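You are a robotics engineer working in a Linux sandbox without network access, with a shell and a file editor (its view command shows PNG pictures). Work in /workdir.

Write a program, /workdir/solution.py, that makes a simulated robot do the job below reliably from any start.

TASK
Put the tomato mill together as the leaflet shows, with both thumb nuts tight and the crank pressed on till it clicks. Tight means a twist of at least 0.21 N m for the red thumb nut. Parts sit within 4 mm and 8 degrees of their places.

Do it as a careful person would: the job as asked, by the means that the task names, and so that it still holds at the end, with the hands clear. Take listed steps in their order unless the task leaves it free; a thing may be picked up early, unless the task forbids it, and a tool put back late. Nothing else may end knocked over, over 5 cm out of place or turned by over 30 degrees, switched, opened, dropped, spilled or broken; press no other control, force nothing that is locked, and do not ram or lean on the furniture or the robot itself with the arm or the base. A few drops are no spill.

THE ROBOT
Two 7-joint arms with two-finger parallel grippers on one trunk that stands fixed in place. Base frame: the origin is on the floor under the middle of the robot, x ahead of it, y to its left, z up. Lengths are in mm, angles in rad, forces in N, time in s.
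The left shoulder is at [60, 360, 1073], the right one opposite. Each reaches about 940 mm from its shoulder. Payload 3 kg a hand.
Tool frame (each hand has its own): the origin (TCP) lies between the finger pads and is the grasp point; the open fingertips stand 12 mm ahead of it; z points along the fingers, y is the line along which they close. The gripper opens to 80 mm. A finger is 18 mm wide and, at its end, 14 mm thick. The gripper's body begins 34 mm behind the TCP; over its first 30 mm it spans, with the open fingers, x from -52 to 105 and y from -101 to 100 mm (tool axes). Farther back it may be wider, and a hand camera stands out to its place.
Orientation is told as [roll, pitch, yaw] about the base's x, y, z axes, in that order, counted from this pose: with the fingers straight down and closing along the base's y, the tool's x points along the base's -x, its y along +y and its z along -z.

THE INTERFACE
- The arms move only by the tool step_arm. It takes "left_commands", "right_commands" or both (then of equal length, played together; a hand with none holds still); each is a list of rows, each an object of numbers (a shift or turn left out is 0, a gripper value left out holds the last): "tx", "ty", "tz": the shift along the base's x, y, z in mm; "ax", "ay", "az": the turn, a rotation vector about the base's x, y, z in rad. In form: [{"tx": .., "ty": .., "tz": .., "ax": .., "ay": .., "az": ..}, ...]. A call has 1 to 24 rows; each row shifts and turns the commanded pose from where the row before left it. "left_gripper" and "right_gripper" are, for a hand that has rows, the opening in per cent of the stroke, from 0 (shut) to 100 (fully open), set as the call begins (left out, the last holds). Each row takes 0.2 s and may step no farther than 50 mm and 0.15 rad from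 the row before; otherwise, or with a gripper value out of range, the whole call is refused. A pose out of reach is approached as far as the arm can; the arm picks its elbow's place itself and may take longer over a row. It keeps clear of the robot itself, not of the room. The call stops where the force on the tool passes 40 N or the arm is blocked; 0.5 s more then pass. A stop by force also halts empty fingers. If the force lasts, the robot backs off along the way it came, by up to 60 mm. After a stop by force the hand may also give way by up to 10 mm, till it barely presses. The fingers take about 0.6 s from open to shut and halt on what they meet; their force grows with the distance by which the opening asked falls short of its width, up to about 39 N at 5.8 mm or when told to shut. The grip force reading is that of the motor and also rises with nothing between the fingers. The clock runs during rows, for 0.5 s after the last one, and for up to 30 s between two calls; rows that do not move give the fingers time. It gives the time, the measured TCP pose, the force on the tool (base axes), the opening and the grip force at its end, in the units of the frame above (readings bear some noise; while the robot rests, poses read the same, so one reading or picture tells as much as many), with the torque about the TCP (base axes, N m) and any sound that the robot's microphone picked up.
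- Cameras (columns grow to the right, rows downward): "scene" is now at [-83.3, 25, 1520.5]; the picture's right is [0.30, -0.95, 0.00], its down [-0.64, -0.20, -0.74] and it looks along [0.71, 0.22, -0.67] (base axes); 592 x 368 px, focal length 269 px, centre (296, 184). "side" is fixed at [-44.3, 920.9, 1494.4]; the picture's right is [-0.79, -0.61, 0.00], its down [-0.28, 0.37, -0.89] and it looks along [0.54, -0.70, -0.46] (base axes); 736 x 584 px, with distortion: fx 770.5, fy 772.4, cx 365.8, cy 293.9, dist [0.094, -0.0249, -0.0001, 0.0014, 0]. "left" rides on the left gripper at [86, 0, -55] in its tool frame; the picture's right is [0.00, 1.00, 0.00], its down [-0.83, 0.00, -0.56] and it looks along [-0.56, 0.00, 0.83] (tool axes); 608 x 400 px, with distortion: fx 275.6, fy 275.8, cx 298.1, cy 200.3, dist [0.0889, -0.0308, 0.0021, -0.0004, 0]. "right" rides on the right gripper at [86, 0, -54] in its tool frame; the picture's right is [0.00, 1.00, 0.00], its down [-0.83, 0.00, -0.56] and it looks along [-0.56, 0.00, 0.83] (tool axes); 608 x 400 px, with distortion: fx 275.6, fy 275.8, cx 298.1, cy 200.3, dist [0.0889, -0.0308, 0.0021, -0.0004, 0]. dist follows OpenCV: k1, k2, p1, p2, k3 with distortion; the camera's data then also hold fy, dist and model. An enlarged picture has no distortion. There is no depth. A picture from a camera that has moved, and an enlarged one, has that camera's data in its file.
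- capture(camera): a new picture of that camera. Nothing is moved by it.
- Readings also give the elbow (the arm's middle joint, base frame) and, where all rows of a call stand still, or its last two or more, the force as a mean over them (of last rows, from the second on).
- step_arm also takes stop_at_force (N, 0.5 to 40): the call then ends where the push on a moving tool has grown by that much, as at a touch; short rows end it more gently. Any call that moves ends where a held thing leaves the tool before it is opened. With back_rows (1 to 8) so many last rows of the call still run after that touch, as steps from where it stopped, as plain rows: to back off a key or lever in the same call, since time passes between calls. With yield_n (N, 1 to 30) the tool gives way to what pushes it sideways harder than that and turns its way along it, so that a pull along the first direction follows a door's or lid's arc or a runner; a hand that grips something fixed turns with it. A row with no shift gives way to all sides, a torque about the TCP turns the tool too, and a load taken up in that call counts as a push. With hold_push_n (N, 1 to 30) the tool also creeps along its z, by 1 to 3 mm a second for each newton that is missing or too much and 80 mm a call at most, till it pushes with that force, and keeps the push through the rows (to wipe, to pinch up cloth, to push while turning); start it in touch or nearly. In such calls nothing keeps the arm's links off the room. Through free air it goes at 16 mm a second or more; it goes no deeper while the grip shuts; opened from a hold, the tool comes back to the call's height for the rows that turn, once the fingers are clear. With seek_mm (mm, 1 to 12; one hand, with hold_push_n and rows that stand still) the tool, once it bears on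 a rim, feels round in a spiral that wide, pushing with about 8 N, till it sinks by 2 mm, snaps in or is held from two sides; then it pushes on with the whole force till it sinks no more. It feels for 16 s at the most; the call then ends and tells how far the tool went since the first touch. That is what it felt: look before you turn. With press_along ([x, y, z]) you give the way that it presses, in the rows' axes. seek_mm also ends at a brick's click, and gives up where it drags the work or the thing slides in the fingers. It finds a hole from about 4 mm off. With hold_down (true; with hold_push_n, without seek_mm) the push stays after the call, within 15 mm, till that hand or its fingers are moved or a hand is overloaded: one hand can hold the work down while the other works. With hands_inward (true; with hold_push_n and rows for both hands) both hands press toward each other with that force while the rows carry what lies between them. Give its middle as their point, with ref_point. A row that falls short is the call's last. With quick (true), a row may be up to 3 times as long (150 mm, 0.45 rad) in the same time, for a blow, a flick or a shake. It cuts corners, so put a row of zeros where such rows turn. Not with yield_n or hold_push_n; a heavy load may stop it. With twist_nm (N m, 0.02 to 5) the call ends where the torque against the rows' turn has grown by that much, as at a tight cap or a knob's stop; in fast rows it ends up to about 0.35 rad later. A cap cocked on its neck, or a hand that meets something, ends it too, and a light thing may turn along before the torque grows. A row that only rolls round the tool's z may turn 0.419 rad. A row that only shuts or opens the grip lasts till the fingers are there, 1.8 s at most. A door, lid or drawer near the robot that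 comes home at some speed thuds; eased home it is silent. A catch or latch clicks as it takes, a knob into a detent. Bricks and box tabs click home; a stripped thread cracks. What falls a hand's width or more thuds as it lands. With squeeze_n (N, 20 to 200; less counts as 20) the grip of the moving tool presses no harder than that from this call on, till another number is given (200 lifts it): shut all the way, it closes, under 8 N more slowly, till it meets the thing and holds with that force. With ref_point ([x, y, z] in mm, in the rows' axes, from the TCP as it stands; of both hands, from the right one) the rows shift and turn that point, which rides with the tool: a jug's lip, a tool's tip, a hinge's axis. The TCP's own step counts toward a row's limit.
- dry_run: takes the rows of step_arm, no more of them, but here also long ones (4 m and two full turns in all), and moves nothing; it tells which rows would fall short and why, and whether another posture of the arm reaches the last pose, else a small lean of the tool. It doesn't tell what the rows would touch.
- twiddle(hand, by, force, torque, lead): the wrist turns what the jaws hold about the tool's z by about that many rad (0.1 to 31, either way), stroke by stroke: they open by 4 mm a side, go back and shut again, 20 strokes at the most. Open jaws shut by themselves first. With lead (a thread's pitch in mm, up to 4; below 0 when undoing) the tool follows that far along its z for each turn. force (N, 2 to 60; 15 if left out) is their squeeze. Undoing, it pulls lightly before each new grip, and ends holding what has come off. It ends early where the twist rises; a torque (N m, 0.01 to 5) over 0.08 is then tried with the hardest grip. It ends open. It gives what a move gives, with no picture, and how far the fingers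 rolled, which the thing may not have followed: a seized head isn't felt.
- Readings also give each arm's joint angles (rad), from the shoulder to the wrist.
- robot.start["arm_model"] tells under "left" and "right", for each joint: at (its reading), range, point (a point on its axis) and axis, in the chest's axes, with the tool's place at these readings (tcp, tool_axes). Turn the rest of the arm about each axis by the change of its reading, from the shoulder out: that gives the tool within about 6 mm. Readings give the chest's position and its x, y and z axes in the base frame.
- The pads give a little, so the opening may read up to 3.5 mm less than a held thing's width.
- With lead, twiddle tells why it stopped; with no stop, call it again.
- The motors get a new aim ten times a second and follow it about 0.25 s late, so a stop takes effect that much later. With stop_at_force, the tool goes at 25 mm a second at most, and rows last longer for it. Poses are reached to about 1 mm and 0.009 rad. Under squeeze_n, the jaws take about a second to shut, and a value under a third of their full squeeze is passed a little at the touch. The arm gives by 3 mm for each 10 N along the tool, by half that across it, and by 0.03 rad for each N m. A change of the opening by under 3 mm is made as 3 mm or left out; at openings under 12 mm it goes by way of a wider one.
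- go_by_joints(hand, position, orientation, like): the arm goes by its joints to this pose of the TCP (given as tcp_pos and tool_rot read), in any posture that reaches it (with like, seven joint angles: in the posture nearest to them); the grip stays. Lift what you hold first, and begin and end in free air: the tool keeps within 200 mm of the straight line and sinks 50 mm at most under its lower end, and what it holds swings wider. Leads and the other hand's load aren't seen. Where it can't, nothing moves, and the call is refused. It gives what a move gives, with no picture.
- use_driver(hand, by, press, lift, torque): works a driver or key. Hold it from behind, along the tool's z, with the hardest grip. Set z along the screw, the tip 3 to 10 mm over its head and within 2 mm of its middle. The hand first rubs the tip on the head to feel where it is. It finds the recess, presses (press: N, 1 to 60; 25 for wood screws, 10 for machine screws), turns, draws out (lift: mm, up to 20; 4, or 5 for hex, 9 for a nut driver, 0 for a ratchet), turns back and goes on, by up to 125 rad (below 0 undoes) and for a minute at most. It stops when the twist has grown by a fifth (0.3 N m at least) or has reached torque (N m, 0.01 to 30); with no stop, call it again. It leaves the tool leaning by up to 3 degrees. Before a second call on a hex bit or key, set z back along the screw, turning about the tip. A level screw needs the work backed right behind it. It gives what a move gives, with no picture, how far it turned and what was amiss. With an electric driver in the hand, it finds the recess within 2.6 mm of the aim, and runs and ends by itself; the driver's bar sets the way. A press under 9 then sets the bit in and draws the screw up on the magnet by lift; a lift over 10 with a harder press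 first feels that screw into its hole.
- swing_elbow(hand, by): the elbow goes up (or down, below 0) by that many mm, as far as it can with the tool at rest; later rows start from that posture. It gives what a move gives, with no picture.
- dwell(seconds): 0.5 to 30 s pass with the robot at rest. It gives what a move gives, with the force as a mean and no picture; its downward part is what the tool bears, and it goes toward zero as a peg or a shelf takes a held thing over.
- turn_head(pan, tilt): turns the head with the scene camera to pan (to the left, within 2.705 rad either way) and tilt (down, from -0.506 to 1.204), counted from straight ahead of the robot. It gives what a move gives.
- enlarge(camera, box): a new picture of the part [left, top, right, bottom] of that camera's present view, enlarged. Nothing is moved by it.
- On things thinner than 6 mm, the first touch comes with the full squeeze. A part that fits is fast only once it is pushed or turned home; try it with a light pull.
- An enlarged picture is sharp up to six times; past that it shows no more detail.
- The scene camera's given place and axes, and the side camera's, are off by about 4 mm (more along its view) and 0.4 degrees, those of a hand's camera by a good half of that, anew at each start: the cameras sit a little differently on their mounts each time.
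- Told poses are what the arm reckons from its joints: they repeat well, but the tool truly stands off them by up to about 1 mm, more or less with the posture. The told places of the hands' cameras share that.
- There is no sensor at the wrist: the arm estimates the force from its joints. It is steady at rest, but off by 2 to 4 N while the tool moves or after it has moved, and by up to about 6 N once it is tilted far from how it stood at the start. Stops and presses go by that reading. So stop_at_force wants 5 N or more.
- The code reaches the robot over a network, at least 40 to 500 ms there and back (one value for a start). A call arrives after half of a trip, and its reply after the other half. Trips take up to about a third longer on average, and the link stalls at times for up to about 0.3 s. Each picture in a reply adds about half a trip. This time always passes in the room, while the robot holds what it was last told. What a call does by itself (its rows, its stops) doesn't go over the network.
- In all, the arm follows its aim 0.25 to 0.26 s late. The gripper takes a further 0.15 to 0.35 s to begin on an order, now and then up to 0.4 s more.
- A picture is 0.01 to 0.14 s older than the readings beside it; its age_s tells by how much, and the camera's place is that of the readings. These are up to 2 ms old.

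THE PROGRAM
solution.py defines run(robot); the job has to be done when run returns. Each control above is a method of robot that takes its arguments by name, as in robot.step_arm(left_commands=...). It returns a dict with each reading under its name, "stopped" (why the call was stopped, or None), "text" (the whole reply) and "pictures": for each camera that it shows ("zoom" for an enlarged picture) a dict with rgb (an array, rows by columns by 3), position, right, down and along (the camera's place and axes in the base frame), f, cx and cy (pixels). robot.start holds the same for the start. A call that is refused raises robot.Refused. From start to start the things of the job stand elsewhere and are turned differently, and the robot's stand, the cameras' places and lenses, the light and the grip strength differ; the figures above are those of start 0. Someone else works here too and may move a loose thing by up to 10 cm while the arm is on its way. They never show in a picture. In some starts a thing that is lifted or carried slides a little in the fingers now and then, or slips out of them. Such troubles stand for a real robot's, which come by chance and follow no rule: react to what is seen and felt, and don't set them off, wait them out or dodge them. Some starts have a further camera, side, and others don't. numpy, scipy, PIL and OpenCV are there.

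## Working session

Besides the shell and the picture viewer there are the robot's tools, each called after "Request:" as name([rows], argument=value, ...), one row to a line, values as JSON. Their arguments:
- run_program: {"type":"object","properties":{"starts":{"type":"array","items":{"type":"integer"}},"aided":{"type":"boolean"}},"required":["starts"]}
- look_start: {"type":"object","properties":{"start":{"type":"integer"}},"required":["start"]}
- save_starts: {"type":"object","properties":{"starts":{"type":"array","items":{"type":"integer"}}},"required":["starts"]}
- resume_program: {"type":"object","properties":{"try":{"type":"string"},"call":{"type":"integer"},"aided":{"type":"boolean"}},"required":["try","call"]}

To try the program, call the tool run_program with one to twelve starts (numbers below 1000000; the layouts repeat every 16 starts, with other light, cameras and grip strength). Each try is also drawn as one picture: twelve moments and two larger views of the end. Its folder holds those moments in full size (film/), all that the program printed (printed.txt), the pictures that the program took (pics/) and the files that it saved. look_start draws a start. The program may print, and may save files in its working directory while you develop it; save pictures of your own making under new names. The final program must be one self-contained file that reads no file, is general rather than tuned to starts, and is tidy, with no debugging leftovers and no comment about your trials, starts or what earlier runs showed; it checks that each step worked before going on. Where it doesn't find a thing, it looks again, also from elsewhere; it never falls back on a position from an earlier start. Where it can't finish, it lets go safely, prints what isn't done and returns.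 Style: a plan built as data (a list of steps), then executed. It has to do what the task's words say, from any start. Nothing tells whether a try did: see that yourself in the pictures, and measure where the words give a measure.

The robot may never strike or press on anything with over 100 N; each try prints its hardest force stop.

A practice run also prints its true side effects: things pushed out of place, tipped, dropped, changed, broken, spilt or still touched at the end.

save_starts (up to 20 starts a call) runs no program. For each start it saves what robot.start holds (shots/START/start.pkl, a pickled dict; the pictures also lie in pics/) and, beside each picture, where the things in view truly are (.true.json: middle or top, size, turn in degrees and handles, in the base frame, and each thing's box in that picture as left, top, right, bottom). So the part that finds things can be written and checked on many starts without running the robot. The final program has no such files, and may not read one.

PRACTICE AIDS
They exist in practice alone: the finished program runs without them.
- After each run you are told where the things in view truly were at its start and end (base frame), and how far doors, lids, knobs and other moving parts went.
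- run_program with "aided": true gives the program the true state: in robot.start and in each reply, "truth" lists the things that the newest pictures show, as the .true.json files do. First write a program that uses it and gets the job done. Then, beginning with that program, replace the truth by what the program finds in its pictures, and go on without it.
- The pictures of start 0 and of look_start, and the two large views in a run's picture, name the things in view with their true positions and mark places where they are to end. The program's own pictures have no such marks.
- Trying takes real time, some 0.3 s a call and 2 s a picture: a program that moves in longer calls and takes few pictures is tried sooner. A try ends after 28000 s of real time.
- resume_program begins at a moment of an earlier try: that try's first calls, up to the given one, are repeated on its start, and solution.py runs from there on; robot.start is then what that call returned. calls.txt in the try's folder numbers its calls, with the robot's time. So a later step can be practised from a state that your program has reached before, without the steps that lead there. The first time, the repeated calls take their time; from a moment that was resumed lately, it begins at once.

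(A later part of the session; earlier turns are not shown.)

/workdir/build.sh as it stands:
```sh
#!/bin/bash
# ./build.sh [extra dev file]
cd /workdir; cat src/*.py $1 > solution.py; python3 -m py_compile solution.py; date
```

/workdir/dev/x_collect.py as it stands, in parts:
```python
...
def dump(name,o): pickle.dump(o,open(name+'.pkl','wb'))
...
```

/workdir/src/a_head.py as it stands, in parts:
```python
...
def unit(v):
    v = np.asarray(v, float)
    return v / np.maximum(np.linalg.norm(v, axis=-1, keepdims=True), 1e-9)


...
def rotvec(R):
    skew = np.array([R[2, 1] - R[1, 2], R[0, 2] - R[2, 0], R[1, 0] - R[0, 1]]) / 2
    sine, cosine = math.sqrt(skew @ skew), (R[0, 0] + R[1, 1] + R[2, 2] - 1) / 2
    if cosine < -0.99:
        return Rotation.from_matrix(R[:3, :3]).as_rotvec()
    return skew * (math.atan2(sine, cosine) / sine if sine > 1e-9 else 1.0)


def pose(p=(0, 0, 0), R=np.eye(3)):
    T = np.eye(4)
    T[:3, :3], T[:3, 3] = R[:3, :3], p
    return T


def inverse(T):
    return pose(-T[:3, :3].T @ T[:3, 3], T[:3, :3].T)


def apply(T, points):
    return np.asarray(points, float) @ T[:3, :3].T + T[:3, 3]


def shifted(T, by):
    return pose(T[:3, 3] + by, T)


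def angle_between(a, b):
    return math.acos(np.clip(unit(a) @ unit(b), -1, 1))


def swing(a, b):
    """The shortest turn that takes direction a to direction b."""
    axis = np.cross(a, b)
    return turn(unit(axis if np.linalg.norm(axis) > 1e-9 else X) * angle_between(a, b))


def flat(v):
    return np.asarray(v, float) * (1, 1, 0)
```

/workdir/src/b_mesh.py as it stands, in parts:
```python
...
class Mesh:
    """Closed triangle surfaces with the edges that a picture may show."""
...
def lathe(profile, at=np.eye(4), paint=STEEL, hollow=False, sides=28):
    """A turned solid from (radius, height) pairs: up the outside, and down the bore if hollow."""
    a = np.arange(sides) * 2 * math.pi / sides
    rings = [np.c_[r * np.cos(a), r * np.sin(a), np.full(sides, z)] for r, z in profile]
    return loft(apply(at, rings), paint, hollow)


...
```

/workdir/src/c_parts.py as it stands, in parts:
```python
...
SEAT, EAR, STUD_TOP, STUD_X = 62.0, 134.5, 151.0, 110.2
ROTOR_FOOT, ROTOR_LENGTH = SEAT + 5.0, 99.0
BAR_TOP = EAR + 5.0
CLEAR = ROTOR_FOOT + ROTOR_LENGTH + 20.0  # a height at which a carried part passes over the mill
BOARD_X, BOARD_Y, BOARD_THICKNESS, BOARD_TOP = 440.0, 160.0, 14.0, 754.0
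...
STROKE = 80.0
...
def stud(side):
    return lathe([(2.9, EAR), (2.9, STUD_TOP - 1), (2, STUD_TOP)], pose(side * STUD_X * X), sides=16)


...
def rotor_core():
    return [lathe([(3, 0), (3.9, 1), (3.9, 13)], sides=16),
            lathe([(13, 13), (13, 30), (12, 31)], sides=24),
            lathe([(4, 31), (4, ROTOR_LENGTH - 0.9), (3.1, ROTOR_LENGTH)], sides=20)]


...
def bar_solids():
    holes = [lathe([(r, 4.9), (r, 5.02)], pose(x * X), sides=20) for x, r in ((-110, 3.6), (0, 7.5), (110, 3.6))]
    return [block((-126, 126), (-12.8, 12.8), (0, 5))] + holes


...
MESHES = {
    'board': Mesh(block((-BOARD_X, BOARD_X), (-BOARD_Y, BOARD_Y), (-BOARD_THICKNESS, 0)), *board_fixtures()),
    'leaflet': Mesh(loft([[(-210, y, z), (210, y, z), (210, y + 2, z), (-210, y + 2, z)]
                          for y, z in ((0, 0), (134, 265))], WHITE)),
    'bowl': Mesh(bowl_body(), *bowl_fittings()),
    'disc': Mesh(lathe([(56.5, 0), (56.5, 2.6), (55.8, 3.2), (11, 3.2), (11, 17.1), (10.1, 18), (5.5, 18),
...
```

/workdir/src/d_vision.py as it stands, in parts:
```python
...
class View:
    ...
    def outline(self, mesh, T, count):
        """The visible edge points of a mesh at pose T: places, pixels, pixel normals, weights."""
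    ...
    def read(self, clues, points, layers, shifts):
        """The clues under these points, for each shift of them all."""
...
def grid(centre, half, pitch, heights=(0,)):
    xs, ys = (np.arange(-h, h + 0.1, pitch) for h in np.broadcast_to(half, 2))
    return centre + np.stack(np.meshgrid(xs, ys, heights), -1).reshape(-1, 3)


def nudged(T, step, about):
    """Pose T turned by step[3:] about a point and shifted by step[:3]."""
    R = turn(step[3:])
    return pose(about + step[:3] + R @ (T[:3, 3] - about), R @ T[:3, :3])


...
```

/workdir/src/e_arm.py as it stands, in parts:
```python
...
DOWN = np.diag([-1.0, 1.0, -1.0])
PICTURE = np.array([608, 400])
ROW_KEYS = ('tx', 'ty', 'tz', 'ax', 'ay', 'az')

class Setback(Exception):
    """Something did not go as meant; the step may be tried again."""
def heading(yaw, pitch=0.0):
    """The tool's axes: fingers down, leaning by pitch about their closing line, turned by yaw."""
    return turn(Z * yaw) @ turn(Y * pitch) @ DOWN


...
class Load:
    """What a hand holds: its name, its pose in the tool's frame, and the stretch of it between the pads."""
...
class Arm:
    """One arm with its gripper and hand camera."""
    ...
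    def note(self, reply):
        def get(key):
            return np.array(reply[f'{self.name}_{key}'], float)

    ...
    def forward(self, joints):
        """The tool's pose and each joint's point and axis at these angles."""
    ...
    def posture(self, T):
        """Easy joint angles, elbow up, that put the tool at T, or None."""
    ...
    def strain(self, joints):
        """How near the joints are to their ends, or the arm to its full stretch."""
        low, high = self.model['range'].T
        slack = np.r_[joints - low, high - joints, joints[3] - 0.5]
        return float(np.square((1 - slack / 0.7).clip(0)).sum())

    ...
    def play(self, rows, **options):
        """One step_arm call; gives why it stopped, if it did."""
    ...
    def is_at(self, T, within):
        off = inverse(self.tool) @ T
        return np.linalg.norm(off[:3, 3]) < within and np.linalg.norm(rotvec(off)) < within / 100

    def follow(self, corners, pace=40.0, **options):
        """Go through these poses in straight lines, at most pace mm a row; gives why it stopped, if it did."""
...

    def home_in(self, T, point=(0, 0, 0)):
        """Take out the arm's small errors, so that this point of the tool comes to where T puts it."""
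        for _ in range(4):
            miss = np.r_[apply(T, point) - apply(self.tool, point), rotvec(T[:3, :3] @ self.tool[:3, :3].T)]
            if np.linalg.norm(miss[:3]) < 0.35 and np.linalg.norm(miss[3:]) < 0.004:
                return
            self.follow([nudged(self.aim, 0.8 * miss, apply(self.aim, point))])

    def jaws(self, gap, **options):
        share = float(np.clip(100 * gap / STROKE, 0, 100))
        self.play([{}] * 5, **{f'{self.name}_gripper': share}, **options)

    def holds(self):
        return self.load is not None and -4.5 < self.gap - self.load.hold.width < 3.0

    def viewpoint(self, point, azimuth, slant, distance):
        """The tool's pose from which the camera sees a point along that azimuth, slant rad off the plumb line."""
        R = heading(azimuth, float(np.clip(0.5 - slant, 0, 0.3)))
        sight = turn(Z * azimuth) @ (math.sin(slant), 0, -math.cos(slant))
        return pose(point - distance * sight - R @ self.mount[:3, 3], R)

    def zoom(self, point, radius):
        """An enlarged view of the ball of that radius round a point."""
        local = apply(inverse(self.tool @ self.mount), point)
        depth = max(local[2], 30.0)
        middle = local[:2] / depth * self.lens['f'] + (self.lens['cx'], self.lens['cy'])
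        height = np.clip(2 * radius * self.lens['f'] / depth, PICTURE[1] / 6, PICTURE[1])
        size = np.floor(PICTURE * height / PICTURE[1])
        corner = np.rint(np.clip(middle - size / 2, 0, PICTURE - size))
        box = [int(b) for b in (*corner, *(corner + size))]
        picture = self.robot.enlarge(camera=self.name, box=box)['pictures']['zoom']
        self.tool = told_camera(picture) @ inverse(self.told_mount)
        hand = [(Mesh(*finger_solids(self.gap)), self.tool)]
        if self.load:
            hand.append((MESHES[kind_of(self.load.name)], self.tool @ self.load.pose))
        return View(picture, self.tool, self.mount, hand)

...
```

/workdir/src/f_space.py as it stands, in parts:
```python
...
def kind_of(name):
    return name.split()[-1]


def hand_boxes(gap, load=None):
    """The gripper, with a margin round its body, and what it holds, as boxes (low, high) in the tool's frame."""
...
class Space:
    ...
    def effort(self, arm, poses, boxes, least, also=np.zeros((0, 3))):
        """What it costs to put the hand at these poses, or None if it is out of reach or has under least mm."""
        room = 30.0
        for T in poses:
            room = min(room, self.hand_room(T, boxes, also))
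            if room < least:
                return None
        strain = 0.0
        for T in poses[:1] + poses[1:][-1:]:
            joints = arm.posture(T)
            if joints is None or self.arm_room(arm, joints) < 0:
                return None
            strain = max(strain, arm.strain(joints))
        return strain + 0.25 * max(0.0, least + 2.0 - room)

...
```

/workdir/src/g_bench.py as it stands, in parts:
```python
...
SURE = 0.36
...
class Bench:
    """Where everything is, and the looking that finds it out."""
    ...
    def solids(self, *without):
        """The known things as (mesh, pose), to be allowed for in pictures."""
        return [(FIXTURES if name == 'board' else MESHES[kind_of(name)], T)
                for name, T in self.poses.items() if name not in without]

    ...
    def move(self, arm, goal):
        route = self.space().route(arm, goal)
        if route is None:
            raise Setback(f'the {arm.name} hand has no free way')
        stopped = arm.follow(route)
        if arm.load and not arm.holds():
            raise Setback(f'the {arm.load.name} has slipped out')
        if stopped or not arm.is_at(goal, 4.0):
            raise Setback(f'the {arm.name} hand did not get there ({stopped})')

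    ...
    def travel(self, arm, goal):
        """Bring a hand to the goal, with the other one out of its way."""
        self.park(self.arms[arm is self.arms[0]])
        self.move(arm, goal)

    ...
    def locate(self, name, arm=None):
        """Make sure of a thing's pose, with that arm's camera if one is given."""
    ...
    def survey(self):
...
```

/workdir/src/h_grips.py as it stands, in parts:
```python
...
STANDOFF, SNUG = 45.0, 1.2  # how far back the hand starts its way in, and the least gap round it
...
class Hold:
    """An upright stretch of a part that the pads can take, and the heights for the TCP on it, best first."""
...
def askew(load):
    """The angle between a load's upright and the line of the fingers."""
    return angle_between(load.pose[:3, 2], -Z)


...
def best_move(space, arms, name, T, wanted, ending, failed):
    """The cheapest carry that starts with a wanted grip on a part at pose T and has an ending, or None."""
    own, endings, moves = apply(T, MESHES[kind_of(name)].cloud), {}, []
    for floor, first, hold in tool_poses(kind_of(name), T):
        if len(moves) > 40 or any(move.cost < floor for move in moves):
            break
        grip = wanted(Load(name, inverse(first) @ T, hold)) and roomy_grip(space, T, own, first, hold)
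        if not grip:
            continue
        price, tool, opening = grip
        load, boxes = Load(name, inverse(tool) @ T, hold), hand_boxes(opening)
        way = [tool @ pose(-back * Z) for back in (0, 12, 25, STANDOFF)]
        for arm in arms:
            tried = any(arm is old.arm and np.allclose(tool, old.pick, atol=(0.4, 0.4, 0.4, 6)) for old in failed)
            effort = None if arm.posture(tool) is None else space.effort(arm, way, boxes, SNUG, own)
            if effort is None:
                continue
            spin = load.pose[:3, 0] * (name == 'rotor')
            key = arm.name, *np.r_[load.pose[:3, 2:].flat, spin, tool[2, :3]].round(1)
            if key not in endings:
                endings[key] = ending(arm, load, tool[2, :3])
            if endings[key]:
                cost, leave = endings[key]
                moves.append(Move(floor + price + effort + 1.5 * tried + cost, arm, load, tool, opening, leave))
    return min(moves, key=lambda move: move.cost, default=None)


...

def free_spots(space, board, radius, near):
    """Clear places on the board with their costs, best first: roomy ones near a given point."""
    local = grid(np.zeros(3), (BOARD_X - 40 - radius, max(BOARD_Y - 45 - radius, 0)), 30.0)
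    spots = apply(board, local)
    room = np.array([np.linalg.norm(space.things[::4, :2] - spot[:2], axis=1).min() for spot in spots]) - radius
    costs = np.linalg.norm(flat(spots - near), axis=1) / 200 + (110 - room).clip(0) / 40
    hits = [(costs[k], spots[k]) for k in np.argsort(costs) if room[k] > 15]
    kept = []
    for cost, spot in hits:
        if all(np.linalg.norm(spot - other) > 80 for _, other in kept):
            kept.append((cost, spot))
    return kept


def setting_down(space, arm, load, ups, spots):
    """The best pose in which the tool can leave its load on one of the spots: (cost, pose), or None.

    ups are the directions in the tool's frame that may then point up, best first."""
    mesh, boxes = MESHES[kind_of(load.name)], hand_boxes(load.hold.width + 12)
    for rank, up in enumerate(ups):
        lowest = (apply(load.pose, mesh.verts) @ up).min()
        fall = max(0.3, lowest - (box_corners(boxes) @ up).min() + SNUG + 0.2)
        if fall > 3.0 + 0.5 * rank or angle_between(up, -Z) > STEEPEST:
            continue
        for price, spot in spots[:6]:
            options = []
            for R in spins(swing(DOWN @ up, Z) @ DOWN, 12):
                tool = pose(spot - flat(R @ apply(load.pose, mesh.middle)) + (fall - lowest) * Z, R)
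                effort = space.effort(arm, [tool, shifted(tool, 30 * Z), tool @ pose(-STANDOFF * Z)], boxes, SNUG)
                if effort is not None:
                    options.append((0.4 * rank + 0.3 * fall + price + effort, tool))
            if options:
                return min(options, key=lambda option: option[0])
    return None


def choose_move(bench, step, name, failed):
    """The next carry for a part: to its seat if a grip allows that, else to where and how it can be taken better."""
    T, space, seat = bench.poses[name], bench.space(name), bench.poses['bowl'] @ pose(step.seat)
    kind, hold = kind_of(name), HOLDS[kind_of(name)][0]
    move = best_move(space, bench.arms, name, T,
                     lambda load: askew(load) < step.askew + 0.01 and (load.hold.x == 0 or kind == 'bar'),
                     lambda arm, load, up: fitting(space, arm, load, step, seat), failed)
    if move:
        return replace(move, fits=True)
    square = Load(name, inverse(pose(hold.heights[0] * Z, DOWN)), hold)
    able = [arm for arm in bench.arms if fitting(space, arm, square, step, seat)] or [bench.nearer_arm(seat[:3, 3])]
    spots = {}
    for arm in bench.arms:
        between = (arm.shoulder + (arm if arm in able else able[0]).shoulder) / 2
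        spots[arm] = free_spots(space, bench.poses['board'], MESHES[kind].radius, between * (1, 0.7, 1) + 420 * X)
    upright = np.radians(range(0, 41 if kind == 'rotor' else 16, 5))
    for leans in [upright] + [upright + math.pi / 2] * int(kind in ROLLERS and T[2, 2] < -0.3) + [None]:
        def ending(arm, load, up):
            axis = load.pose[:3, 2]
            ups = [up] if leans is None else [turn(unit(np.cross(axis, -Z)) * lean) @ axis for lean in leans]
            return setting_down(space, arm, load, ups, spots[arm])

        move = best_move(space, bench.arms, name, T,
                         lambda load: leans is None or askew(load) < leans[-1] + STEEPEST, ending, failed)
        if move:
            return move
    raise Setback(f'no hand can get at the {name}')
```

```bash
cd /workdir && python3 - <<'E'
def sub(f,a,b,n=1):
    s=open(f).read(); assert a in s,(f,a); open(f,'w').write(s.replace(a,b) if n==0 else s.replace(a,b,n))
sub('src/h_grips.py',"(name == 'rotor')","(name in ('rotor', 'bar', 'crank'))")
sub('src/f_space.py','return strain + 0.25 * max(0.0, least + 2.0 - room)','''across = max(0.0, -arm.side * poses[0][1, 3])
        return strain + across / 250 + 0.25 * max(0.0, least + 2.0 - room)''')
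s=open('src/h_grips.py').read()
a=s.index('def free_spots('); b=s.index('def setting_down(')
s=s[:a]+'''def free_spots(space, board, radius, giver, taker):
    """Clear places on the board where one arm may leave a part for an arm to take: (cost, spot), best first."""
    near = (giver.shoulder + taker.shoulder) / 2 * (1, 0.7, 1) + 420 * X
    spots = apply(board, grid(np.zeros(3), (BOARD_X - 40 - radius, max(BOARD_Y - 45 - radius, 0)), 30.0))
    room = np.array([np.linalg.norm(flat(space.things[::4] - spot), axis=1).min() for spot in spots]) - radius
    reach = np.max([np.linalg.norm(flat(spots - arm.shoulder), axis=1) for arm in (giver, taker)], 0)
    costs = np.linalg.norm(flat(spots - near), axis=1) / 200 + (110 - room).clip(0) / 40 + (reach - 650).clip(0) / 50
    kept = []
    for k in np.argsort(costs):
        if room[k] > 15 and reach[k] < 770 and all(np.linalg.norm(spots[k] - other) > 80 for _, other in kept):
            kept.append((costs[k], spots[k]))
    return kept


'''+s[b:]
a=s.index('    spots = {}\n'); b=s.index('    upright = np.radians')
s=s[:a]+'''    spots = {arm: free_spots(space, bench.poses['board'], MESHES[kind].radius, arm, arm if arm in able else able[0])
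             for arm in bench.arms}
'''+s[b:]
open('src/h_grips.py','w').write(s)
sub('src/e_arm.py','''    def home_in(''','''    def advance(self, shift, pace):
        """Shift the tool gently, and stop at a touch; gives why it stopped, if it did."""
        return self.follow([shifted(self.aim, shift)], pace, stop_at_force=TOUCH)

    def home_in(''')
sub('src/e_arm.py',"ROW_KEYS =","TOUCH = 6.0\nROW_KEYS =")
E
cat > src/i_job.py <<'E'
# ---------------------------------------------------------------- handling

@dataclass
class Mark:
    """A feature of the mill that a part goes onto: whose it is, its shape, and its tops in that thing's frame."""
    owner: str
    mesh: Mesh
    tops: list


def clamped(load):
    """The load as flat pads leave it: in the middle between them, and square to them."""
    T, hold = load.pose, load.hold
    side = unit(Y - T[:3, 2] * T[1, 2]) if hold.round else T[:3, 1] * np.sign(T[1, 1])
    middle = apply(T, (hold.x, 0, np.clip(inverse(T)[2, 3], *hold.span)))
    return replace(load, pose=nudged(T, np.r_[-middle[1] * Y, rotvec(swing(side, Y))], middle))


class Job(Bench):
    """The handling of the parts."""

    def sight_marks(self, arm, marks, facing):
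        """The poses of the marks' owners for this arm, seen from just above with the hand facing three ways."""
        space, boxes, views = self.space(), hand_boxes(STROKE), [[] for _ in marks]
        centre, yaw = apply(self.poses[marks[0].owner], marks[0].tops[0]), math.atan2(-facing[1, 0], -facing[0, 0])
        for sides in ((1.5, 0.8, 2.3), (-1.5, -0.8, -2.3), (0.0, 0.4, -0.4)):
            poses = (pose(centre + rise * Z, heading(yaw + side)) for rise in (32, 55, 80) for side in sides)
            over = next((T for T in poses if space.effort(arm, [T], boxes, 14.0) is not None), None)
            if over is None:
                continue
            self.travel(arm, over)
            for mark, seen in zip(marks, views):
                for top in apply(self.poses[mark.owner], mark.tops):
                    if arm.sees(top):
                        seen.append(arm.zoom(top - 8 * Z, 20))
                        seen[-1].hidden_by = seen[-1].hand + self.solids(mark.owner)
        found = []
        for mark, seen in zip(marks, views):
            T, sure = fit(mark.mesh, self.poses[mark.owner], seen, (1.5,) * 3, (0.003, 0.003, 0.01),
                          about=np.mean(mark.tops, 0))
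            if sure < SURE:
                raise Setback(f'the {mark.owner} is not where it was')
            found.append(T)
        return found

    def confirm(self, arm, name, within):
        """Check with one view that a thing has stayed where it was; gives the shift that the view suggests."""
        mesh, T = MESHES[kind_of(name)], self.poses[name]
        view = arm.zoom(apply(T, mesh.middle), mesh.radius + 10)
        view.hidden_by = view.hand + self.solids(name)
        seen, sure = fit(mesh, T, [view], (1.5, 1.5, 0.3), (0.3 / mesh.radius,) * 3)
        shift = apply(seen, mesh.middle) - apply(T, mesh.middle)
        if sure < SURE or np.linalg.norm(shift) > within:
            raise Setback(f'the {name} has moved')
        return shift

    def take(self, move):
        arm, name = move.arm, move.load.name
        arm.jaws(move.opening)
        self.travel(arm, move.pick @ pose(-STANDOFF * Z))
        shift = self.confirm(arm, name, 4.0)
        goal, T = shifted(move.pick, shift), shifted(self.poses[name], shift)
        if not arm.follow([goal @ pose(-22 * Z)], 5.0, stop_at_force=TOUCH):
            arm.home_in(goal @ pose(-22 * Z))
            arm.advance(22 * goal[:3, 2], 3.0)
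        if not arm.is_at(goal, 4.0):
            raise Setback(f'the fingers met something on their way to the {name}')
        arm.jaws(0)
        arm.load = clamped(replace(move.load, pose=inverse(arm.tool) @ T))
        if not arm.holds():
            arm.load = None
            raise Setback(f'the fingers did not get the {name}')
        del self.poses[name]
        self.overview = None
        arm.follow([shifted(arm.aim, 30 * Z)], 8.0)
        arm.check_load()

    def sight_load(self, arm):
        """Find how the load sits between the pads."""
        load = arm.load
        mesh, pinch = MESHES[kind_of(load.name)], inverse(load.pose)[:3, 3]
        view = arm.zoom(apply(arm.tool @ load.pose, mesh.middle), min(mesh.radius, 70) + 8)
        view.hidden_by = view.hand[:1]
        (T, sure), (slid, surer) = (fit(mesh, view.tool @ load.pose, [view], (slip, 0.3, slip),
                                        (0.01, slip / 40, 0.01), view.tool, pinch) for slip in (1.0, 5.0))
        if max(sure, surer) < SURE:
            raise Setback(f'the {load.name} does not sit well in the hand')
        load.pose = inverse(view.tool) @ (slid if surer > sure + 0.05 else T)

    def let_go(self, arm):
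        """Open the jaws and draw the hand back."""
        if arm.load:
            self.poses[arm.load.name] = arm.tool @ arm.load.pose
        arm.load = None
        arm.jaws(arm.gap + 11)
        arm.follow([arm.aim @ pose(-STANDOFF * Z)], 12.0)

    def set_down(self, arm, leave):
        self.travel(arm, shifted(leave, 30 * Z))
        arm.advance(leave[:3, 3] - arm.tool[:3, 3], 2.5)
        self.let_go(arm)

    def mount(self, step, move):
        """Take a part, bring it over its place, lower it on and finish as the step says."""
        arm, bowl = move.arm, self.poses['bowl']
        owners = self.sight_marks(arm, step.marks, move.leave) if step.marks else []
        tops = [apply(T, mark.tops).mean(0) for T, mark in zip(owners, step.marks)]
        if step.marks and step.marks[-1] is BOTH_STUDS:
            bowl = owners[-1]
        up, seat = bowl[:3, 2], apply(bowl, step.seat)
        if tops:
            seat = tops[-1] + up * (up @ (seat - tops[-1]))
        planned = move.leave @ move.load.pose
        fall = round(up @ (planned[:3, 3] - apply(self.poses['bowl'], step.seat)))
        self.take(move)
        self.travel(arm, shifted(move.leave, Z * (bowl[2, 3] + CLEAR - planned[2, 3])))
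        self.sight_load(arm)
        if askew(arm.load) > step.askew + 0.08:
            raise Setback(f'the {arm.load.name} has turned in the hand')
        self.confirm(arm, 'bowl', 4.0)
        held = arm.tool @ arm.load.pose
        R = swing(held[:3, 2], up) @ held[:3, :3]
        if step.name == 'bar':
            R = swing(R[:, 0], bowl[:3, 0] * np.sign(R[:, 0] @ bowl[:3, 0])) @ R
        for top in tops or [apply(bowl, STUD_TOP * Z)]:
            self.enter(arm, pose(top, R))
        step.finish(self, arm, pose(seat + fall * up, R))
        self.let_go(arm)

    def enter(self, arm, T):
        """Bring the load to just above pose T, where it meets the mill."""
        tool = T @ pose(2.5 * Z) @ inverse(arm.load.pose)
        if arm.follow([shifted(tool, Z * (arm.aim[2, 3] - tool[2, 3])), tool], 4.0, stop_at_force=TOUCH):
            raise Setback(f'the {arm.load.name} caught on its way down')
        arm.home_in(tool, arm.load.pose[:3, 3])

    def lower(self, arm, T):
        """Lower the load to pose T, feeling for the way in if it bears on a rim."""
        def short():
            return T[:3, 2] @ (arm.tool @ arm.load.pose - T)[:3, 3]

        arm.advance(-short() * T[:3, 2], 2.0)
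        if short() > 2.5:
            arm.play([{}] * 3, hold_push_n=8.0, seek_mm=3.0, press_along=list(-T[:3, 2]))
        arm.check_load()
        if short() > 2.5:
            raise Setback(f'the {arm.load.name} does not go down')

    def screw_down(self, arm, T):
        raise NotImplementedError

    def press_on(self, arm, T):
        raise NotImplementedError

    def seated(self, step, name):
        off = inverse(self.poses['bowl'] @ pose(step.seat)) @ self.poses[name]
        across = abs(off[1, 0]) if name == 'bar' else 0.0
        return np.linalg.norm(off[:3, 3]) < 3.5 and angle_between(off[:3, 2], Z) < 0.11 and across < 0.03

    def do(self, step):
        failed, name = [], step.name
        for _ in range(8):
            try:
                self.locate(name)
                if self.seated(step, name):
                    self.fitted.append(name)
                    return
                move = choose_move(self, step, name, failed)
                if move.fits:
                    self.locate('bowl', move.arm)
                    self.mount(step, move)
                else:
                    self.take(move)
                    self.set_down(move.arm, move.leave)
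            except Setback as setback:
                print('setback', setback)
                raise


# ---------------------------------------------------------------- the plan

@dataclass
class Step:
    """One part to fit: its seat in the bowl's frame, the marks it goes over in turn, and how it is brought home."""
    name: str
    seat: tuple
    marks: list
    finish: object = Job.lower
    askew: float = 0.0  # how far the fingers may lean from the part's upright
    fall: float = 0.0  # how far above its seat it may be let go, where the hand has no room lower down
    facing: float = 0.0  # what it is worth to have it point the way the leaflet draws it


HUB = Mark('disc', Mesh(lathe([(11, 3.2), (11, 17.1), (10.1, 18), (5.5, 18), (4.6, 17.1), (4.6, 0)], hollow=True)),
           [(0, 0, 18)])
SHAFT = Mark('rotor', Mesh(rotor_core()[2]), [(0, 0, ROTOR_LENGTH)])
BAR_HOLE = Mark('bar', Mesh(*bar_solids()), [(0, 0, 5)])
STUDS = [Mark('bowl', Mesh(stud(side)), [(side * STUD_X, 0, STUD_TOP)]) for side in (-1, 1)]
BOTH_STUDS = Mark('bowl', Mesh(stud(-1), stud(1)), STUDS[0].tops + STUDS[1].tops)

PLAN = [
    Step('disc', (0, 0, SEAT), [], fall=26),
    Step('rotor', (0, 0, ROTOR_FOOT), [HUB], askew=0.96, facing=1.0),
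    Step('spring', (0, 0, ROTOR_FOOT + 31), [SHAFT], askew=0.52, fall=8),
    Step('bar', (0, 0, EAR), [SHAFT, BOTH_STUDS]),
    Step('bush', (0, 0, EAR), [SHAFT, BAR_HOLE], askew=0.35),
    Step('first nut', (-STUD_X, 0, BAR_TOP), STUDS[:1], Job.screw_down),
    Step('second nut', (STUD_X, 0, BAR_TOP), STUDS[1:], Job.screw_down),
    Step('crank', (0, 0, ROTOR_FOOT + ROTOR_LENGTH - 15), [SHAFT], Job.press_on, facing=2.0),
]


def run(robot):
    job = Job(robot)
    job.survey()
    for step in PLAN:
        job.do(step)
E
python3 - <<'E'
def sub(f,a,b,n=1):
    s=open(f).read(); assert a in s,(f,a); open(f,'w').write(s.replace(a,b) if n==0 else s.replace(a,b,n))
import os; os.chdir('/workdir')
sub('src/e_arm.py','''    def viewpoint(''','''    def check_load(self):
        if self.load and not self.holds():
            name, self.load = self.load.name, None
            raise Setback(f'the {name} has slipped out')

    def viewpoint(''')
sub('src/e_arm.py','''    def zoom(self, point, radius):
        """An enlarged view of the ball of that radius round a point."""
        local = apply(inverse(self.tool @ self.mount), point)
        depth = max(local[2], 30.0)
        middle = local[:2] / depth * self.lens['f'] + (self.lens['cx'], self.lens['cy'])
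''','''    def pixel(self, point):
        """Where a point lies in the camera's whole picture, and how deep."""
        local = apply(inverse(self.tool @ self.mount), point)
        depth = max(local[2], 30.0)
        return local[:2] / depth * self.lens['f'] + (self.lens['cx'], self.lens['cy']), depth

    def sees(self, point):
        return np.all(np.abs(self.pixel(point)[0] - PICTURE / 2) < PICTURE / 2 - 10)

    def zoom(self, point, radius):
        """An enlarged view of the ball of that radius round a point."""
        middle, depth = self.pixel(point)
''')
sub('src/g_bench.py','''        if arm.load and not arm.holds():
            raise Setback(f'the {arm.load.name} has slipped out')
''','''        arm.check_load()
''')
E
cat > dev/x_log.py <<'E'


# ---- development logging
import pickle,time,os,sys,traceback
np.set_printoptions(precision=2,suppress=True,linewidth=200)
CALLS=[0]; SAVE=[True]; JOB=[None]; NP=[0]
def show(n,T):
    k=kind_of(n); return f"{n} {T[:3,3].round(1)} tilt {math.degrees(angle_between(T[:3,2],Z)):.1f} yaw {math.degrees(math.atan2(T[1,0],T[0,0])):.1f}"
def desc(T): return f"{T[:3,3].round(0)} lean {math.degrees(angle_between(T[:3,2],-Z)):.0f}{'u' if T[2,0]>0.05 else 'd' if T[2,0]<-0.05 else ''} yaw {math.degrees(math.atan2(-T[1,0],-T[0,0])):.0f}"
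def say(*a): print(f'[{CALLS[0]}]',*a)
def overlay(tag,views,mesh,T):
    if not SAVE[0]: return
    ims=[]
    for v in views[:6]:
        im=v.rgb.copy()
        try:
            for p in np.rint(v.outline(mesh,T,700)[1]).astype(int): im[p[1],p[0]]=(0,255,0)
        except Exception: pass
        ims.append(cv2.resize(im,(608,400))[::-1,::-1,::-1])
    if ims:
        while len(ims)>3 and len(ims)%3: ims.append(ims[0]*0)
        im=np.hstack(ims) if len(ims)<=3 else np.vstack([np.hstack(ims[:3]),np.hstack(ims[3:])])
        cv2.imwrite(f'o{CALLS[0]:04d}_{NP[0]}_{tag}.jpg',im); NP[0]+=1
class Proxy:
    def __init__(s,r): s._r=r; s.start=r.start; s.Refused=r.Refused
    def __getattr__(s,k):
        f=getattr(s._r,k)
        def g(**kw):
            CALLS[0]+=1; r=f(**kw)
            if k in('twiddle','dwell') or 'hold_push_n' in kw or 'twist_nm' in kw or (k=='step_arm' and r['stopped']) or 'sound' in r:
                h=kw.get('hand') or ('left' if 'left_commands' in kw else 'right')
                extra={a:b for a,b in r.items() if not a.startswith(('left_','right_','chest','head')) and a not in('text','pictures','truth','time')}
                say('   *',k,{a:(np.round(b,2).tolist() if a=='press_along' else b) for a,b in kw.items() if 'commands' not in a},h,r[h+'_tcp_pos'],'F',r[h+'_force'],'M',r[h+'_wrist_torque'],'gap',r[h+'_finger_gap'],extra)
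            return r
        return g
_id=identify
def identify(kind,guess,views):
    T,s=_id(kind,guess,views); say('  id',f'{s:.2f}',show(kind,T))
    if s<0.5: overlay('id_'+kind,views,MESHES[kind],T)
    return T,s
_fit=fit
def fit(mesh,T,views,*a,**k):
    T2,s=_fit(mesh,T,views,*a,**k); who=sys._getframe(1).f_code.co_qualname
    if who.startswith('Job.'):
        who=who.split('.')[1]; p=np.asarray(k.get('about',a[3] if len(a)>3 else mesh.middle)); d=apply(T2,p)-apply(T,p); r=np.degrees(rotvec(T2[:3,:3]@T[:3,:3].T))
        if who=='sight_load': R=views[0].tool[:3,:3]; d,r=d@R,r@R
        say('  ',who,f'{s:.2f} n{len(views)} d',d,'r',r); overlay(who,views,mesh,T2)
    return T2,s
_fc=fit_camera
def fit_camera(m,T,v,f):
    m2,T2=_fc(m,T,v,f); d=m2@inverse(m); say('  cal',len(v),d[:3,3],np.degrees(rotvec(d)),show('bowl',T2)); return m2,T2
_cm=choose_move
def choose_move(b,st,name,failed):
    t=time.process_time(); m=_cm(b,st,name,failed); T=m.leave@m.load.pose
    say(f"MOVE {name} {m.arm.name} c{m.cost:.1f} ask {math.degrees(askew(m.load)):.0f} {desc(m.pick)} -> {'FIT' if m.fits else 'relay t%.0f'%math.degrees(angle_between(T[:3,2],Z))} {desc(m.leave)} {time.process_time()-t:.1f}s"); return m
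def checkpoint(job,tag):
    pickle.dump(dict(poses=job.poses,fitted=job.fitted,arms=[{k:v for k,v in a.__dict__.items() if k not in('robot','reply','load')}|{'load':a.load and (a.load.name,a.load.pose,a.load.hold.__dict__)} for a in job.arms],calls=CALLS[0]),open(f'cp_{CALLS[0]}_{tag}.pkl','wb'))
def restore(robot,path):
    d=pickle.load(open(path,'rb')); job=Job.__new__(Job); job.robot=robot; job.poses=d['poses']; job.fitted=d['fitted']; job.overview=None; job.arms=[]; CALLS[0]=d['calls']
    for s in d['arms']:
        a=Arm.__new__(Arm); a.__dict__.update(s); a.robot=robot
        if a.load: a.load=Load(a.load[0],a.load[1],Hold(**a.load[2]))
        job.arms.append(a)
    return job
_do=Job.do
def do(self,step):
    say('STEP',step.name); checkpoint(self,step.name.replace(' ','_')); return _do(self,step)
Job.do=do
_lg=Job.let_go
def let_go(self,arm):
    say('   let_go',arm.load and show(arm.load.name,inverse(self.poses['bowl'])@arm.tool@arm.load.pose),'F',arm.force,'gap',arm.gap); return _lg(self,arm)
Job.let_go=let_go
_run=run
def run(robot):
    try: _run(Proxy(robot))
    except Exception: traceback.print_exc(file=sys.stdout)
    say('end cpu',round(time.process_time()))
E
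./build.sh dev/x_log.py
```

```text
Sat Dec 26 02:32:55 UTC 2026
```

Request:
run_program(starts=[11])

```text
start 11: the program ran to its end; ended at 203 s after 113 calls; force stops 0; side effects: none; picture: runs/013_start11/film.png
truly, at the start (base frame, mm): tomato mill bowl middle [492.0, -31.0, 829.0], turned -91.0 degrees; sieve disc middle [346.0, 247.0, 763.0], turned 94.0 degrees; mill rotor middle [690.0, 355.0, 786.0], turned 85.0 degrees; short spring middle [369.0, 148.0, 771.0], turned 122.0 degrees; cross bar middle [581.0, -333.0, 764.0], turned -91.0 degrees; bearing bush middle [538.0, 385.0, 761.0], turned 175.0 degrees; red thumb nut middle [464.0, -202.0, 762.0], turned 63.0 degrees; red thumb nut middle [456.0, -295.0, 762.0], turned -14.0 degrees; mill crank middle [489.0, -404.0, 767.0], turned 155.0 degrees; grey prep board middle [486.0, -31.0, 754.0], turned -91.0 degrees
truly, at the end (base frame, mm): tomato mill bowl middle [492.0, -31.0, 829.0], turned -91.0 degrees; sieve disc middle [346.0, 247.0, 763.0], turned 94.0 degrees; mill rotor middle [690.0, 355.0, 786.0], turned 85.0 degrees; short spring middle [369.0, 148.0, 771.0], turned 122.0 degrees; cross bar middle [581.0, -333.0, 764.0], turned -91.0 degrees; bearing bush middle [538.0, 385.0, 761.0], turned 175.0 degrees; red thumb nut middle [464.0, -202.0, 762.0], turned 63.0 degrees; red thumb nut middle [456.0, -295.0, 762.0], turned -14.0 degrees; mill crank middle [489.0, -404.0, 767.0], turned 155.0 degrees; grey prep board middle [486.0, -31.0, 754.0], turned -91.0 degrees
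[37]   id 0.85 bowl [521.4 -31.5 753.9] tilt 0.1 yaw -90.8
[50]   cal 5 [0.08 0.01 0.04] [0.17 0.58 0.12] bowl [519.2 -32.4 753.9] tilt 0.3 yaw -91.0
[63]   cal 5 [-0.02  0.    0.04] [0.   0.07 0.01] bowl [521.4 -31.9 753.7] tilt 0.1 yaw -91.0
[67]   id 0.90 bar [ 582.1 -333.   760.8] tilt 0.0 yaw 89.0
[72]   id 0.82 disc [345.  246.4 752.2] tilt 0.0 yaw 0.1
[77]   id 0.76 crank [ 509.9 -437.6  764.3] tilt 82.9 yaw 155.4
[81]   id 0.80 nut [ 456.2 -294.8  753.3] tilt 0.0 yaw -153.9
[85]   id 0.78 nut [ 464.8 -201.9  753.2] tilt 0.0 yaw -157.0
[90]   id 0.16 rotor [538.1 373.3 738.5] tilt 23.5 yaw 88.9
[94]   id 0.75 rotor [671.7 361.7 741.6] tilt 23.2 yaw 84.7
[98]   id 0.66 spring [368.2 147.3 754.9] tilt 0.0 yaw 1.8
[102]   id 0.73 bush [536.8 384.7 755.5] tilt 0.0 yaw -0.8
[102] STEP disc
[106]   id 0.80 disc [345.  246.4 752.6] tilt 0.0 yaw 0.5
[106] MOVE disc right c2.3 ask 0 [345. 246. 774.] lean 0 yaw 135 -> FIT [521. -32. 857.] lean 0 yaw 134 0.7s
[111]   id 0.87 bowl [521.5 -32.  753.6] tilt 0.1 yaw -90.9
setback the right hand did not get there (None)
Traceback (most recent call last):
  File "solution.py", line 1587, in run
    try: _run(Proxy(robot))
         ~~~~^^^^^^^^^^^^^^
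  File "solution.py", line 1512, in run
    job.do(step)
    ~~~~~~^^^^^^
  File "solution.py", line 1579, in do
    say('STEP',step.name); checkpoint(self,step.name.replace(' ','_')); return _do(self,step)
                                                                               ~~~^^^^^^^^^^^
  File "solution.py", line 1466, in do
    self.mount(step, move)
    ~~~~~~~~~~^^^^^^^^^^^^
  File "solution.py", line 1410, in mount
    self.take(move)
    ~~~~~~~~~^^^^^^
  File "solution.py", line 1355, in take
    self.travel(arm, move.pick @ pose(-STANDOFF * Z))
    ~~~~~~~~~~~^^^^^^^^^^^^^^^^^^^^^^^^^^^^^^^^^^^^^^
  File "solution.py", line 961, in travel
    self.move(arm, goal)
    ~~~~~~~~~^^^^^^^^^^^
  File "solution.py", line 951, in move
    raise Setback(f'the {arm.name} hand did not get there ({stopped})')
<run_path>.Setback: the right hand did not get there (None)
[113] end cpu 49
```

```bash
cd /workdir && tail -4 runs/013_start11/calls.txt | cut -c1-900; ls runs/013_start11 runs/013_start11/film
```

```text
110 196.6 s step_arm
111 196.7 s enlarge
112 199.8 s step_arm
113 203.0 s step_arm
runs/013_start11:
calls.txt
cp_102_disc.pkl
film
film.png
o0090_0_id_rotor.jpg
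pics
printed.txt
solution.py

runs/013_start11/film:
00_0s.png
01_11s.png
02_26s.png
03_47s.png
04_60s.png
05_76s.png
06_97s.png
07_111s.png
08_140s.png
09_167s.png
10_189s.png
11_203s.png
```

View /workdir/runs/013_start11/film.png

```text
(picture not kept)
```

```bash
cd /workdir && cat >> dev/lib.py <<'E'
def restore(path,robot=None):
    d=pickle.load(open(path,'rb')); job=Job.__new__(Job); job.robot=robot; job.poses=d['poses']; job.fitted=d['fitted']; job.overview=None; job.arms=[]
    for s in d['arms']:
        a=Arm.__new__(Arm); a.__dict__.update(s); a.robot=robot
        if a.load: a.load=Load(a.load[0],a.load[1],Hold(**a.load[2]))
        job.arms.append(a)
    return job
def desc(T): return f"{T[:3,3].round(0)} lean {math.degrees(angle_between(T[:3,2],-Z)):.0f}{'u' if T[2,0]>0.05 else 'd' if T[2,0]<-0.05 else ''} yaw {math.degrees(math.atan2(-T[1,0],-T[0,0])):.0f}"
E
cd dev; python3 - <<'E'
from lib import *
j=restore('../runs/013_start11/cp_102_disc.pkl'); L=j.arms[0]
for p in ((345,246,774),(400,282,774),(450,300,774),(330,360,774),(310,360,1200),(350,330,1183)):
  for yaw in (0,1.5):
    q=L.posture(pose(p,heading(yaw))); print(p,yaw,q, None if q is None else round(L.strain(q),2), None if q is None else L.forward(q)[1][3].round())
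E
```

```text
(345, 246, 774) 0 None None None
(345, 246, 774) 1.5 None None None
(400, 282, 774) 0 [ 0.21  0.25  0.01  2.84 -0.03  0.06  0.25] 0.52 [ 213.  327. 1360.]
(400, 282, 774) 1.5 [ 0.26  0.25 -0.02  2.84  0.07  0.06  1.67] 0.7 [ 212.  321. 1360.]
(450, 300, 774) 0 [ 0.14  0.3   0.01  2.7  -0.02  0.13  0.16] 0.27 [ 231.  335. 1350.]
(450, 300, 774) 1.5 [ 0.2   0.3  -0.03  2.7   0.07  0.14  1.6 ] 0.37 [ 230.  328. 1350.]
(330, 360, 774) 0 None None None
(330, 360, 774) 1.5 None None None
(310, 360, 1200) 0 [ 0.   -0.99  0.    2.54  0.    1.59  0.  ] 0.08 [-160.  360. 1315.]
(310, 360, 1200) 1.5 [-0.04 -0.99  0.02  2.54  0.02  1.6   1.47] 0.1 [-160.  350. 1315.]
(350, 330, 1183) 0 [ 0.08 -0.86  0.02  2.52  0.01  1.48  0.09] 0.07 [-126.  374. 1342.]
(350, 330, 1183) 1.5 [ 0.05 -0.86  0.03  2.52  0.03  1.48  1.57] 0.15 [-126.  367. 1342.]
```

```bash
cd /workdir && cat > /tmp/x.py <<'E'
def run(robot):
    robot=Proxy(robot); j=restore(robot,'/workdir/runs/013_start11/cp_102_disc.pkl'); L=j.arms[0]
    print([k for k in robot.start])
    j.travel(L,pose((450,250,1000),heading(0)))
    for p in ((345,246,774),(330,360,774),(300,360,760),(320,250,760),(280,300,760),(330,165,756),(320,-80,756),(320,20,756)):
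        for yaw in (0,1.5):
            T=pose(p,heading(yaw)); st=np.r_[T[:3,3]-L.aim[:3,3],rotvec(T[:3,:3]@L.aim[:3,:3].T)]
            r=robot.dry_run(left_commands=[dict(zip(ROW_KEYS,map(float,st)))]); print(p,yaw,r['text'][:400].replace('\n',' | '))
    for p in ((345,246,830),(330,360,830),(300,360,830),(270,360,830),(400,300,830)):
        L.follow([pose(p,heading(0))],20); print(p,L.tool[:3,3],L.joints,L.reply['left_elbow'],L.reply['stopped'])
E
cat dev/x_log.py /tmp/x.py > /tmp/y.py; ./build.sh /tmp/y.py
```

```text
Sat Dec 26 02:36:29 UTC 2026
```

Request:
resume_program(try="013_start11", call=102)

```text
start 11: the program ran to its end; ended at 190 s after 22 calls; force stops 0; side effects: none; picture: runs/014_start11/film.png
truly, at the start (base frame, mm): tomato mill bowl middle [492.0, -31.0, 829.0], turned -91.0 degrees; sieve disc middle [346.0, 247.0, 763.0], turned 94.0 degrees; mill rotor middle [690.0, 355.0, 786.0], turned 85.0 degrees; short spring middle [369.0, 148.0, 771.0], turned 122.0 degrees; cross bar middle [581.0, -333.0, 764.0], turned -91.0 degrees; bearing bush middle [538.0, 385.0, 761.0], turned 175.0 degrees; red thumb nut middle [464.0, -202.0, 762.0], turned 63.0 degrees; red thumb nut middle [456.0, -295.0, 762.0], turned -14.0 degrees; mill crank middle [489.0, -404.0, 767.0], turned 155.0 degrees; grey prep board middle [486.0, -31.0, 754.0], turned -91.0 degrees
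truly, at the end (base frame, mm): tomato mill bowl middle [492.0, -31.0, 829.0], turned -91.0 degrees; sieve disc middle [346.0, 247.0, 763.0], turned 94.0 degrees; mill rotor middle [690.0, 355.0, 786.0], turned 85.0 degrees; short spring middle [369.0, 148.0, 771.0], turned 122.0 degrees; cross bar middle [581.0, -333.0, 764.0], turned -91.0 degrees; bearing bush middle [538.0, 385.0, 761.0], turned 175.0 degrees; red thumb nut middle [464.0, -202.0, 762.0], turned 63.0 degrees; red thumb nut middle [456.0, -295.0, 762.0], turned -14.0 degrees; mill crank middle [489.0, -404.0, 767.0], turned 155.0 degrees; grey prep board middle [486.0, -31.0, 754.0], turned -91.0 degrees
['stopped', 'text', 'time', 'left_tcp_pos', 'left_tool_rot', 'left_force', 'left_wrist_torque', 'left_finger_gap', 'left_finger_force', 'left_joint angles', 'left_elbow', 'right_tcp_pos', 'right_tool_rot', 'right_force', 'right_wrist_torque', 'right_finger_gap', 'right_finger_force', 'right_joint angles', 'right_elbow', 'chest position', 'chest axes', 'head pan, tilt', '4.80 times; it has an f, cx and cy of its own', 'pictures', 'arm_model']
(345, 246, 774) 0 every row is in reach
(345, 246, 774) 1.5 every row is in reach
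(330, 360, 774) 0 every row is in reach
(330, 360, 774) 1.5 every row is in reach
(300, 360, 760) 0 every row is in reach
(300, 360, 760) 1.5 every row is in reach
(320, 250, 760) 0 every row is in reach
(320, 250, 760) 1.5 every row is in reach
(280, 300, 760) 0 every row is in reach
(280, 300, 760) 1.5 every row is in reach
(330, 165, 756) 0 every row is in reach
(330, 165, 756) 1.5 every row is in reach
(320, -80, 756) 0 every row is in reach
(320, -80, 756) 1.5 every row is in reach
(320, 20, 756) 0 every row is in reach
(320, 20, 756) 1.5 every row is in reach
(345, 246, 830) [344.  246.3 829.9] [ 2.26  0.69 -1.51  2.89  1.33  0.72 -0.49] [-7.0, 148.9, 1313.0] None
(330, 360, 830) [329.  359.8 830.5] [ 2.06  0.64 -1.62  3.    1.34  0.66 -0.86] [45.8, 158.1, 1329.0] None
(300, 360, 830) [314.2 360.3 830.1] [ 2.12  1.1  -1.51  3.03  1.57  1.09 -0.9 ] [-18.1, 76.0, 1212.9] None
(270, 360, 830) [313.3 360.  829.3] [ 2.12  1.09 -1.51  3.03  1.57  1.09 -0.9 ] [-18.0, 76.2, 1214.0] None
(400, 300, 830) [400.2 300.  829.7] [ 1.96  1.13 -1.45  2.75  1.49  1.12 -0.75] [27.1, 61.0, 1199.8] None
```

```bash
cd /workdir && cat > /tmp/x.py <<'E'
SAVE[0]=False
_mv=Bench.move
def move(self,arm,goal):
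    _mv(self,arm,goal); q=arm.posture(goal); say(arm.name[0],desc(goal),arm.joints[:5],'nominal',None if q is None else q[:3],'elbow',arm.reply[arm.name+'_elbow'])
Bench.move=move
def run(robot):
    robot=Proxy(robot); j=Job(robot); j.survey()
    L=j.arms[0]; T=pose((450,250,1060),heading(0)); j.travel(L,T)
    for T in (T,pose((700,300,1060),heading(1.5)),pose((350,330,1180),heading(-0.4)),pose((600,-100,1000),heading(-2))):
        t=L.reply['time']
        r=robot.go_by_joints(hand='left',position=list(T[:3,3]),orientation=list(Rotation.from_matrix(T[:3,:3]@DOWN).as_euler('xyz')),like=list(L.posture(T))); L.note(r); print(r['time']-t,r['text'][:150],desc(L.tool),L.joints,L.posture(T))
E
cat dev/x_log.py /tmp/x.py > /tmp/y.py; ./build.sh /tmp/y.py
```

```text
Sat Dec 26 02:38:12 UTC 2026
```

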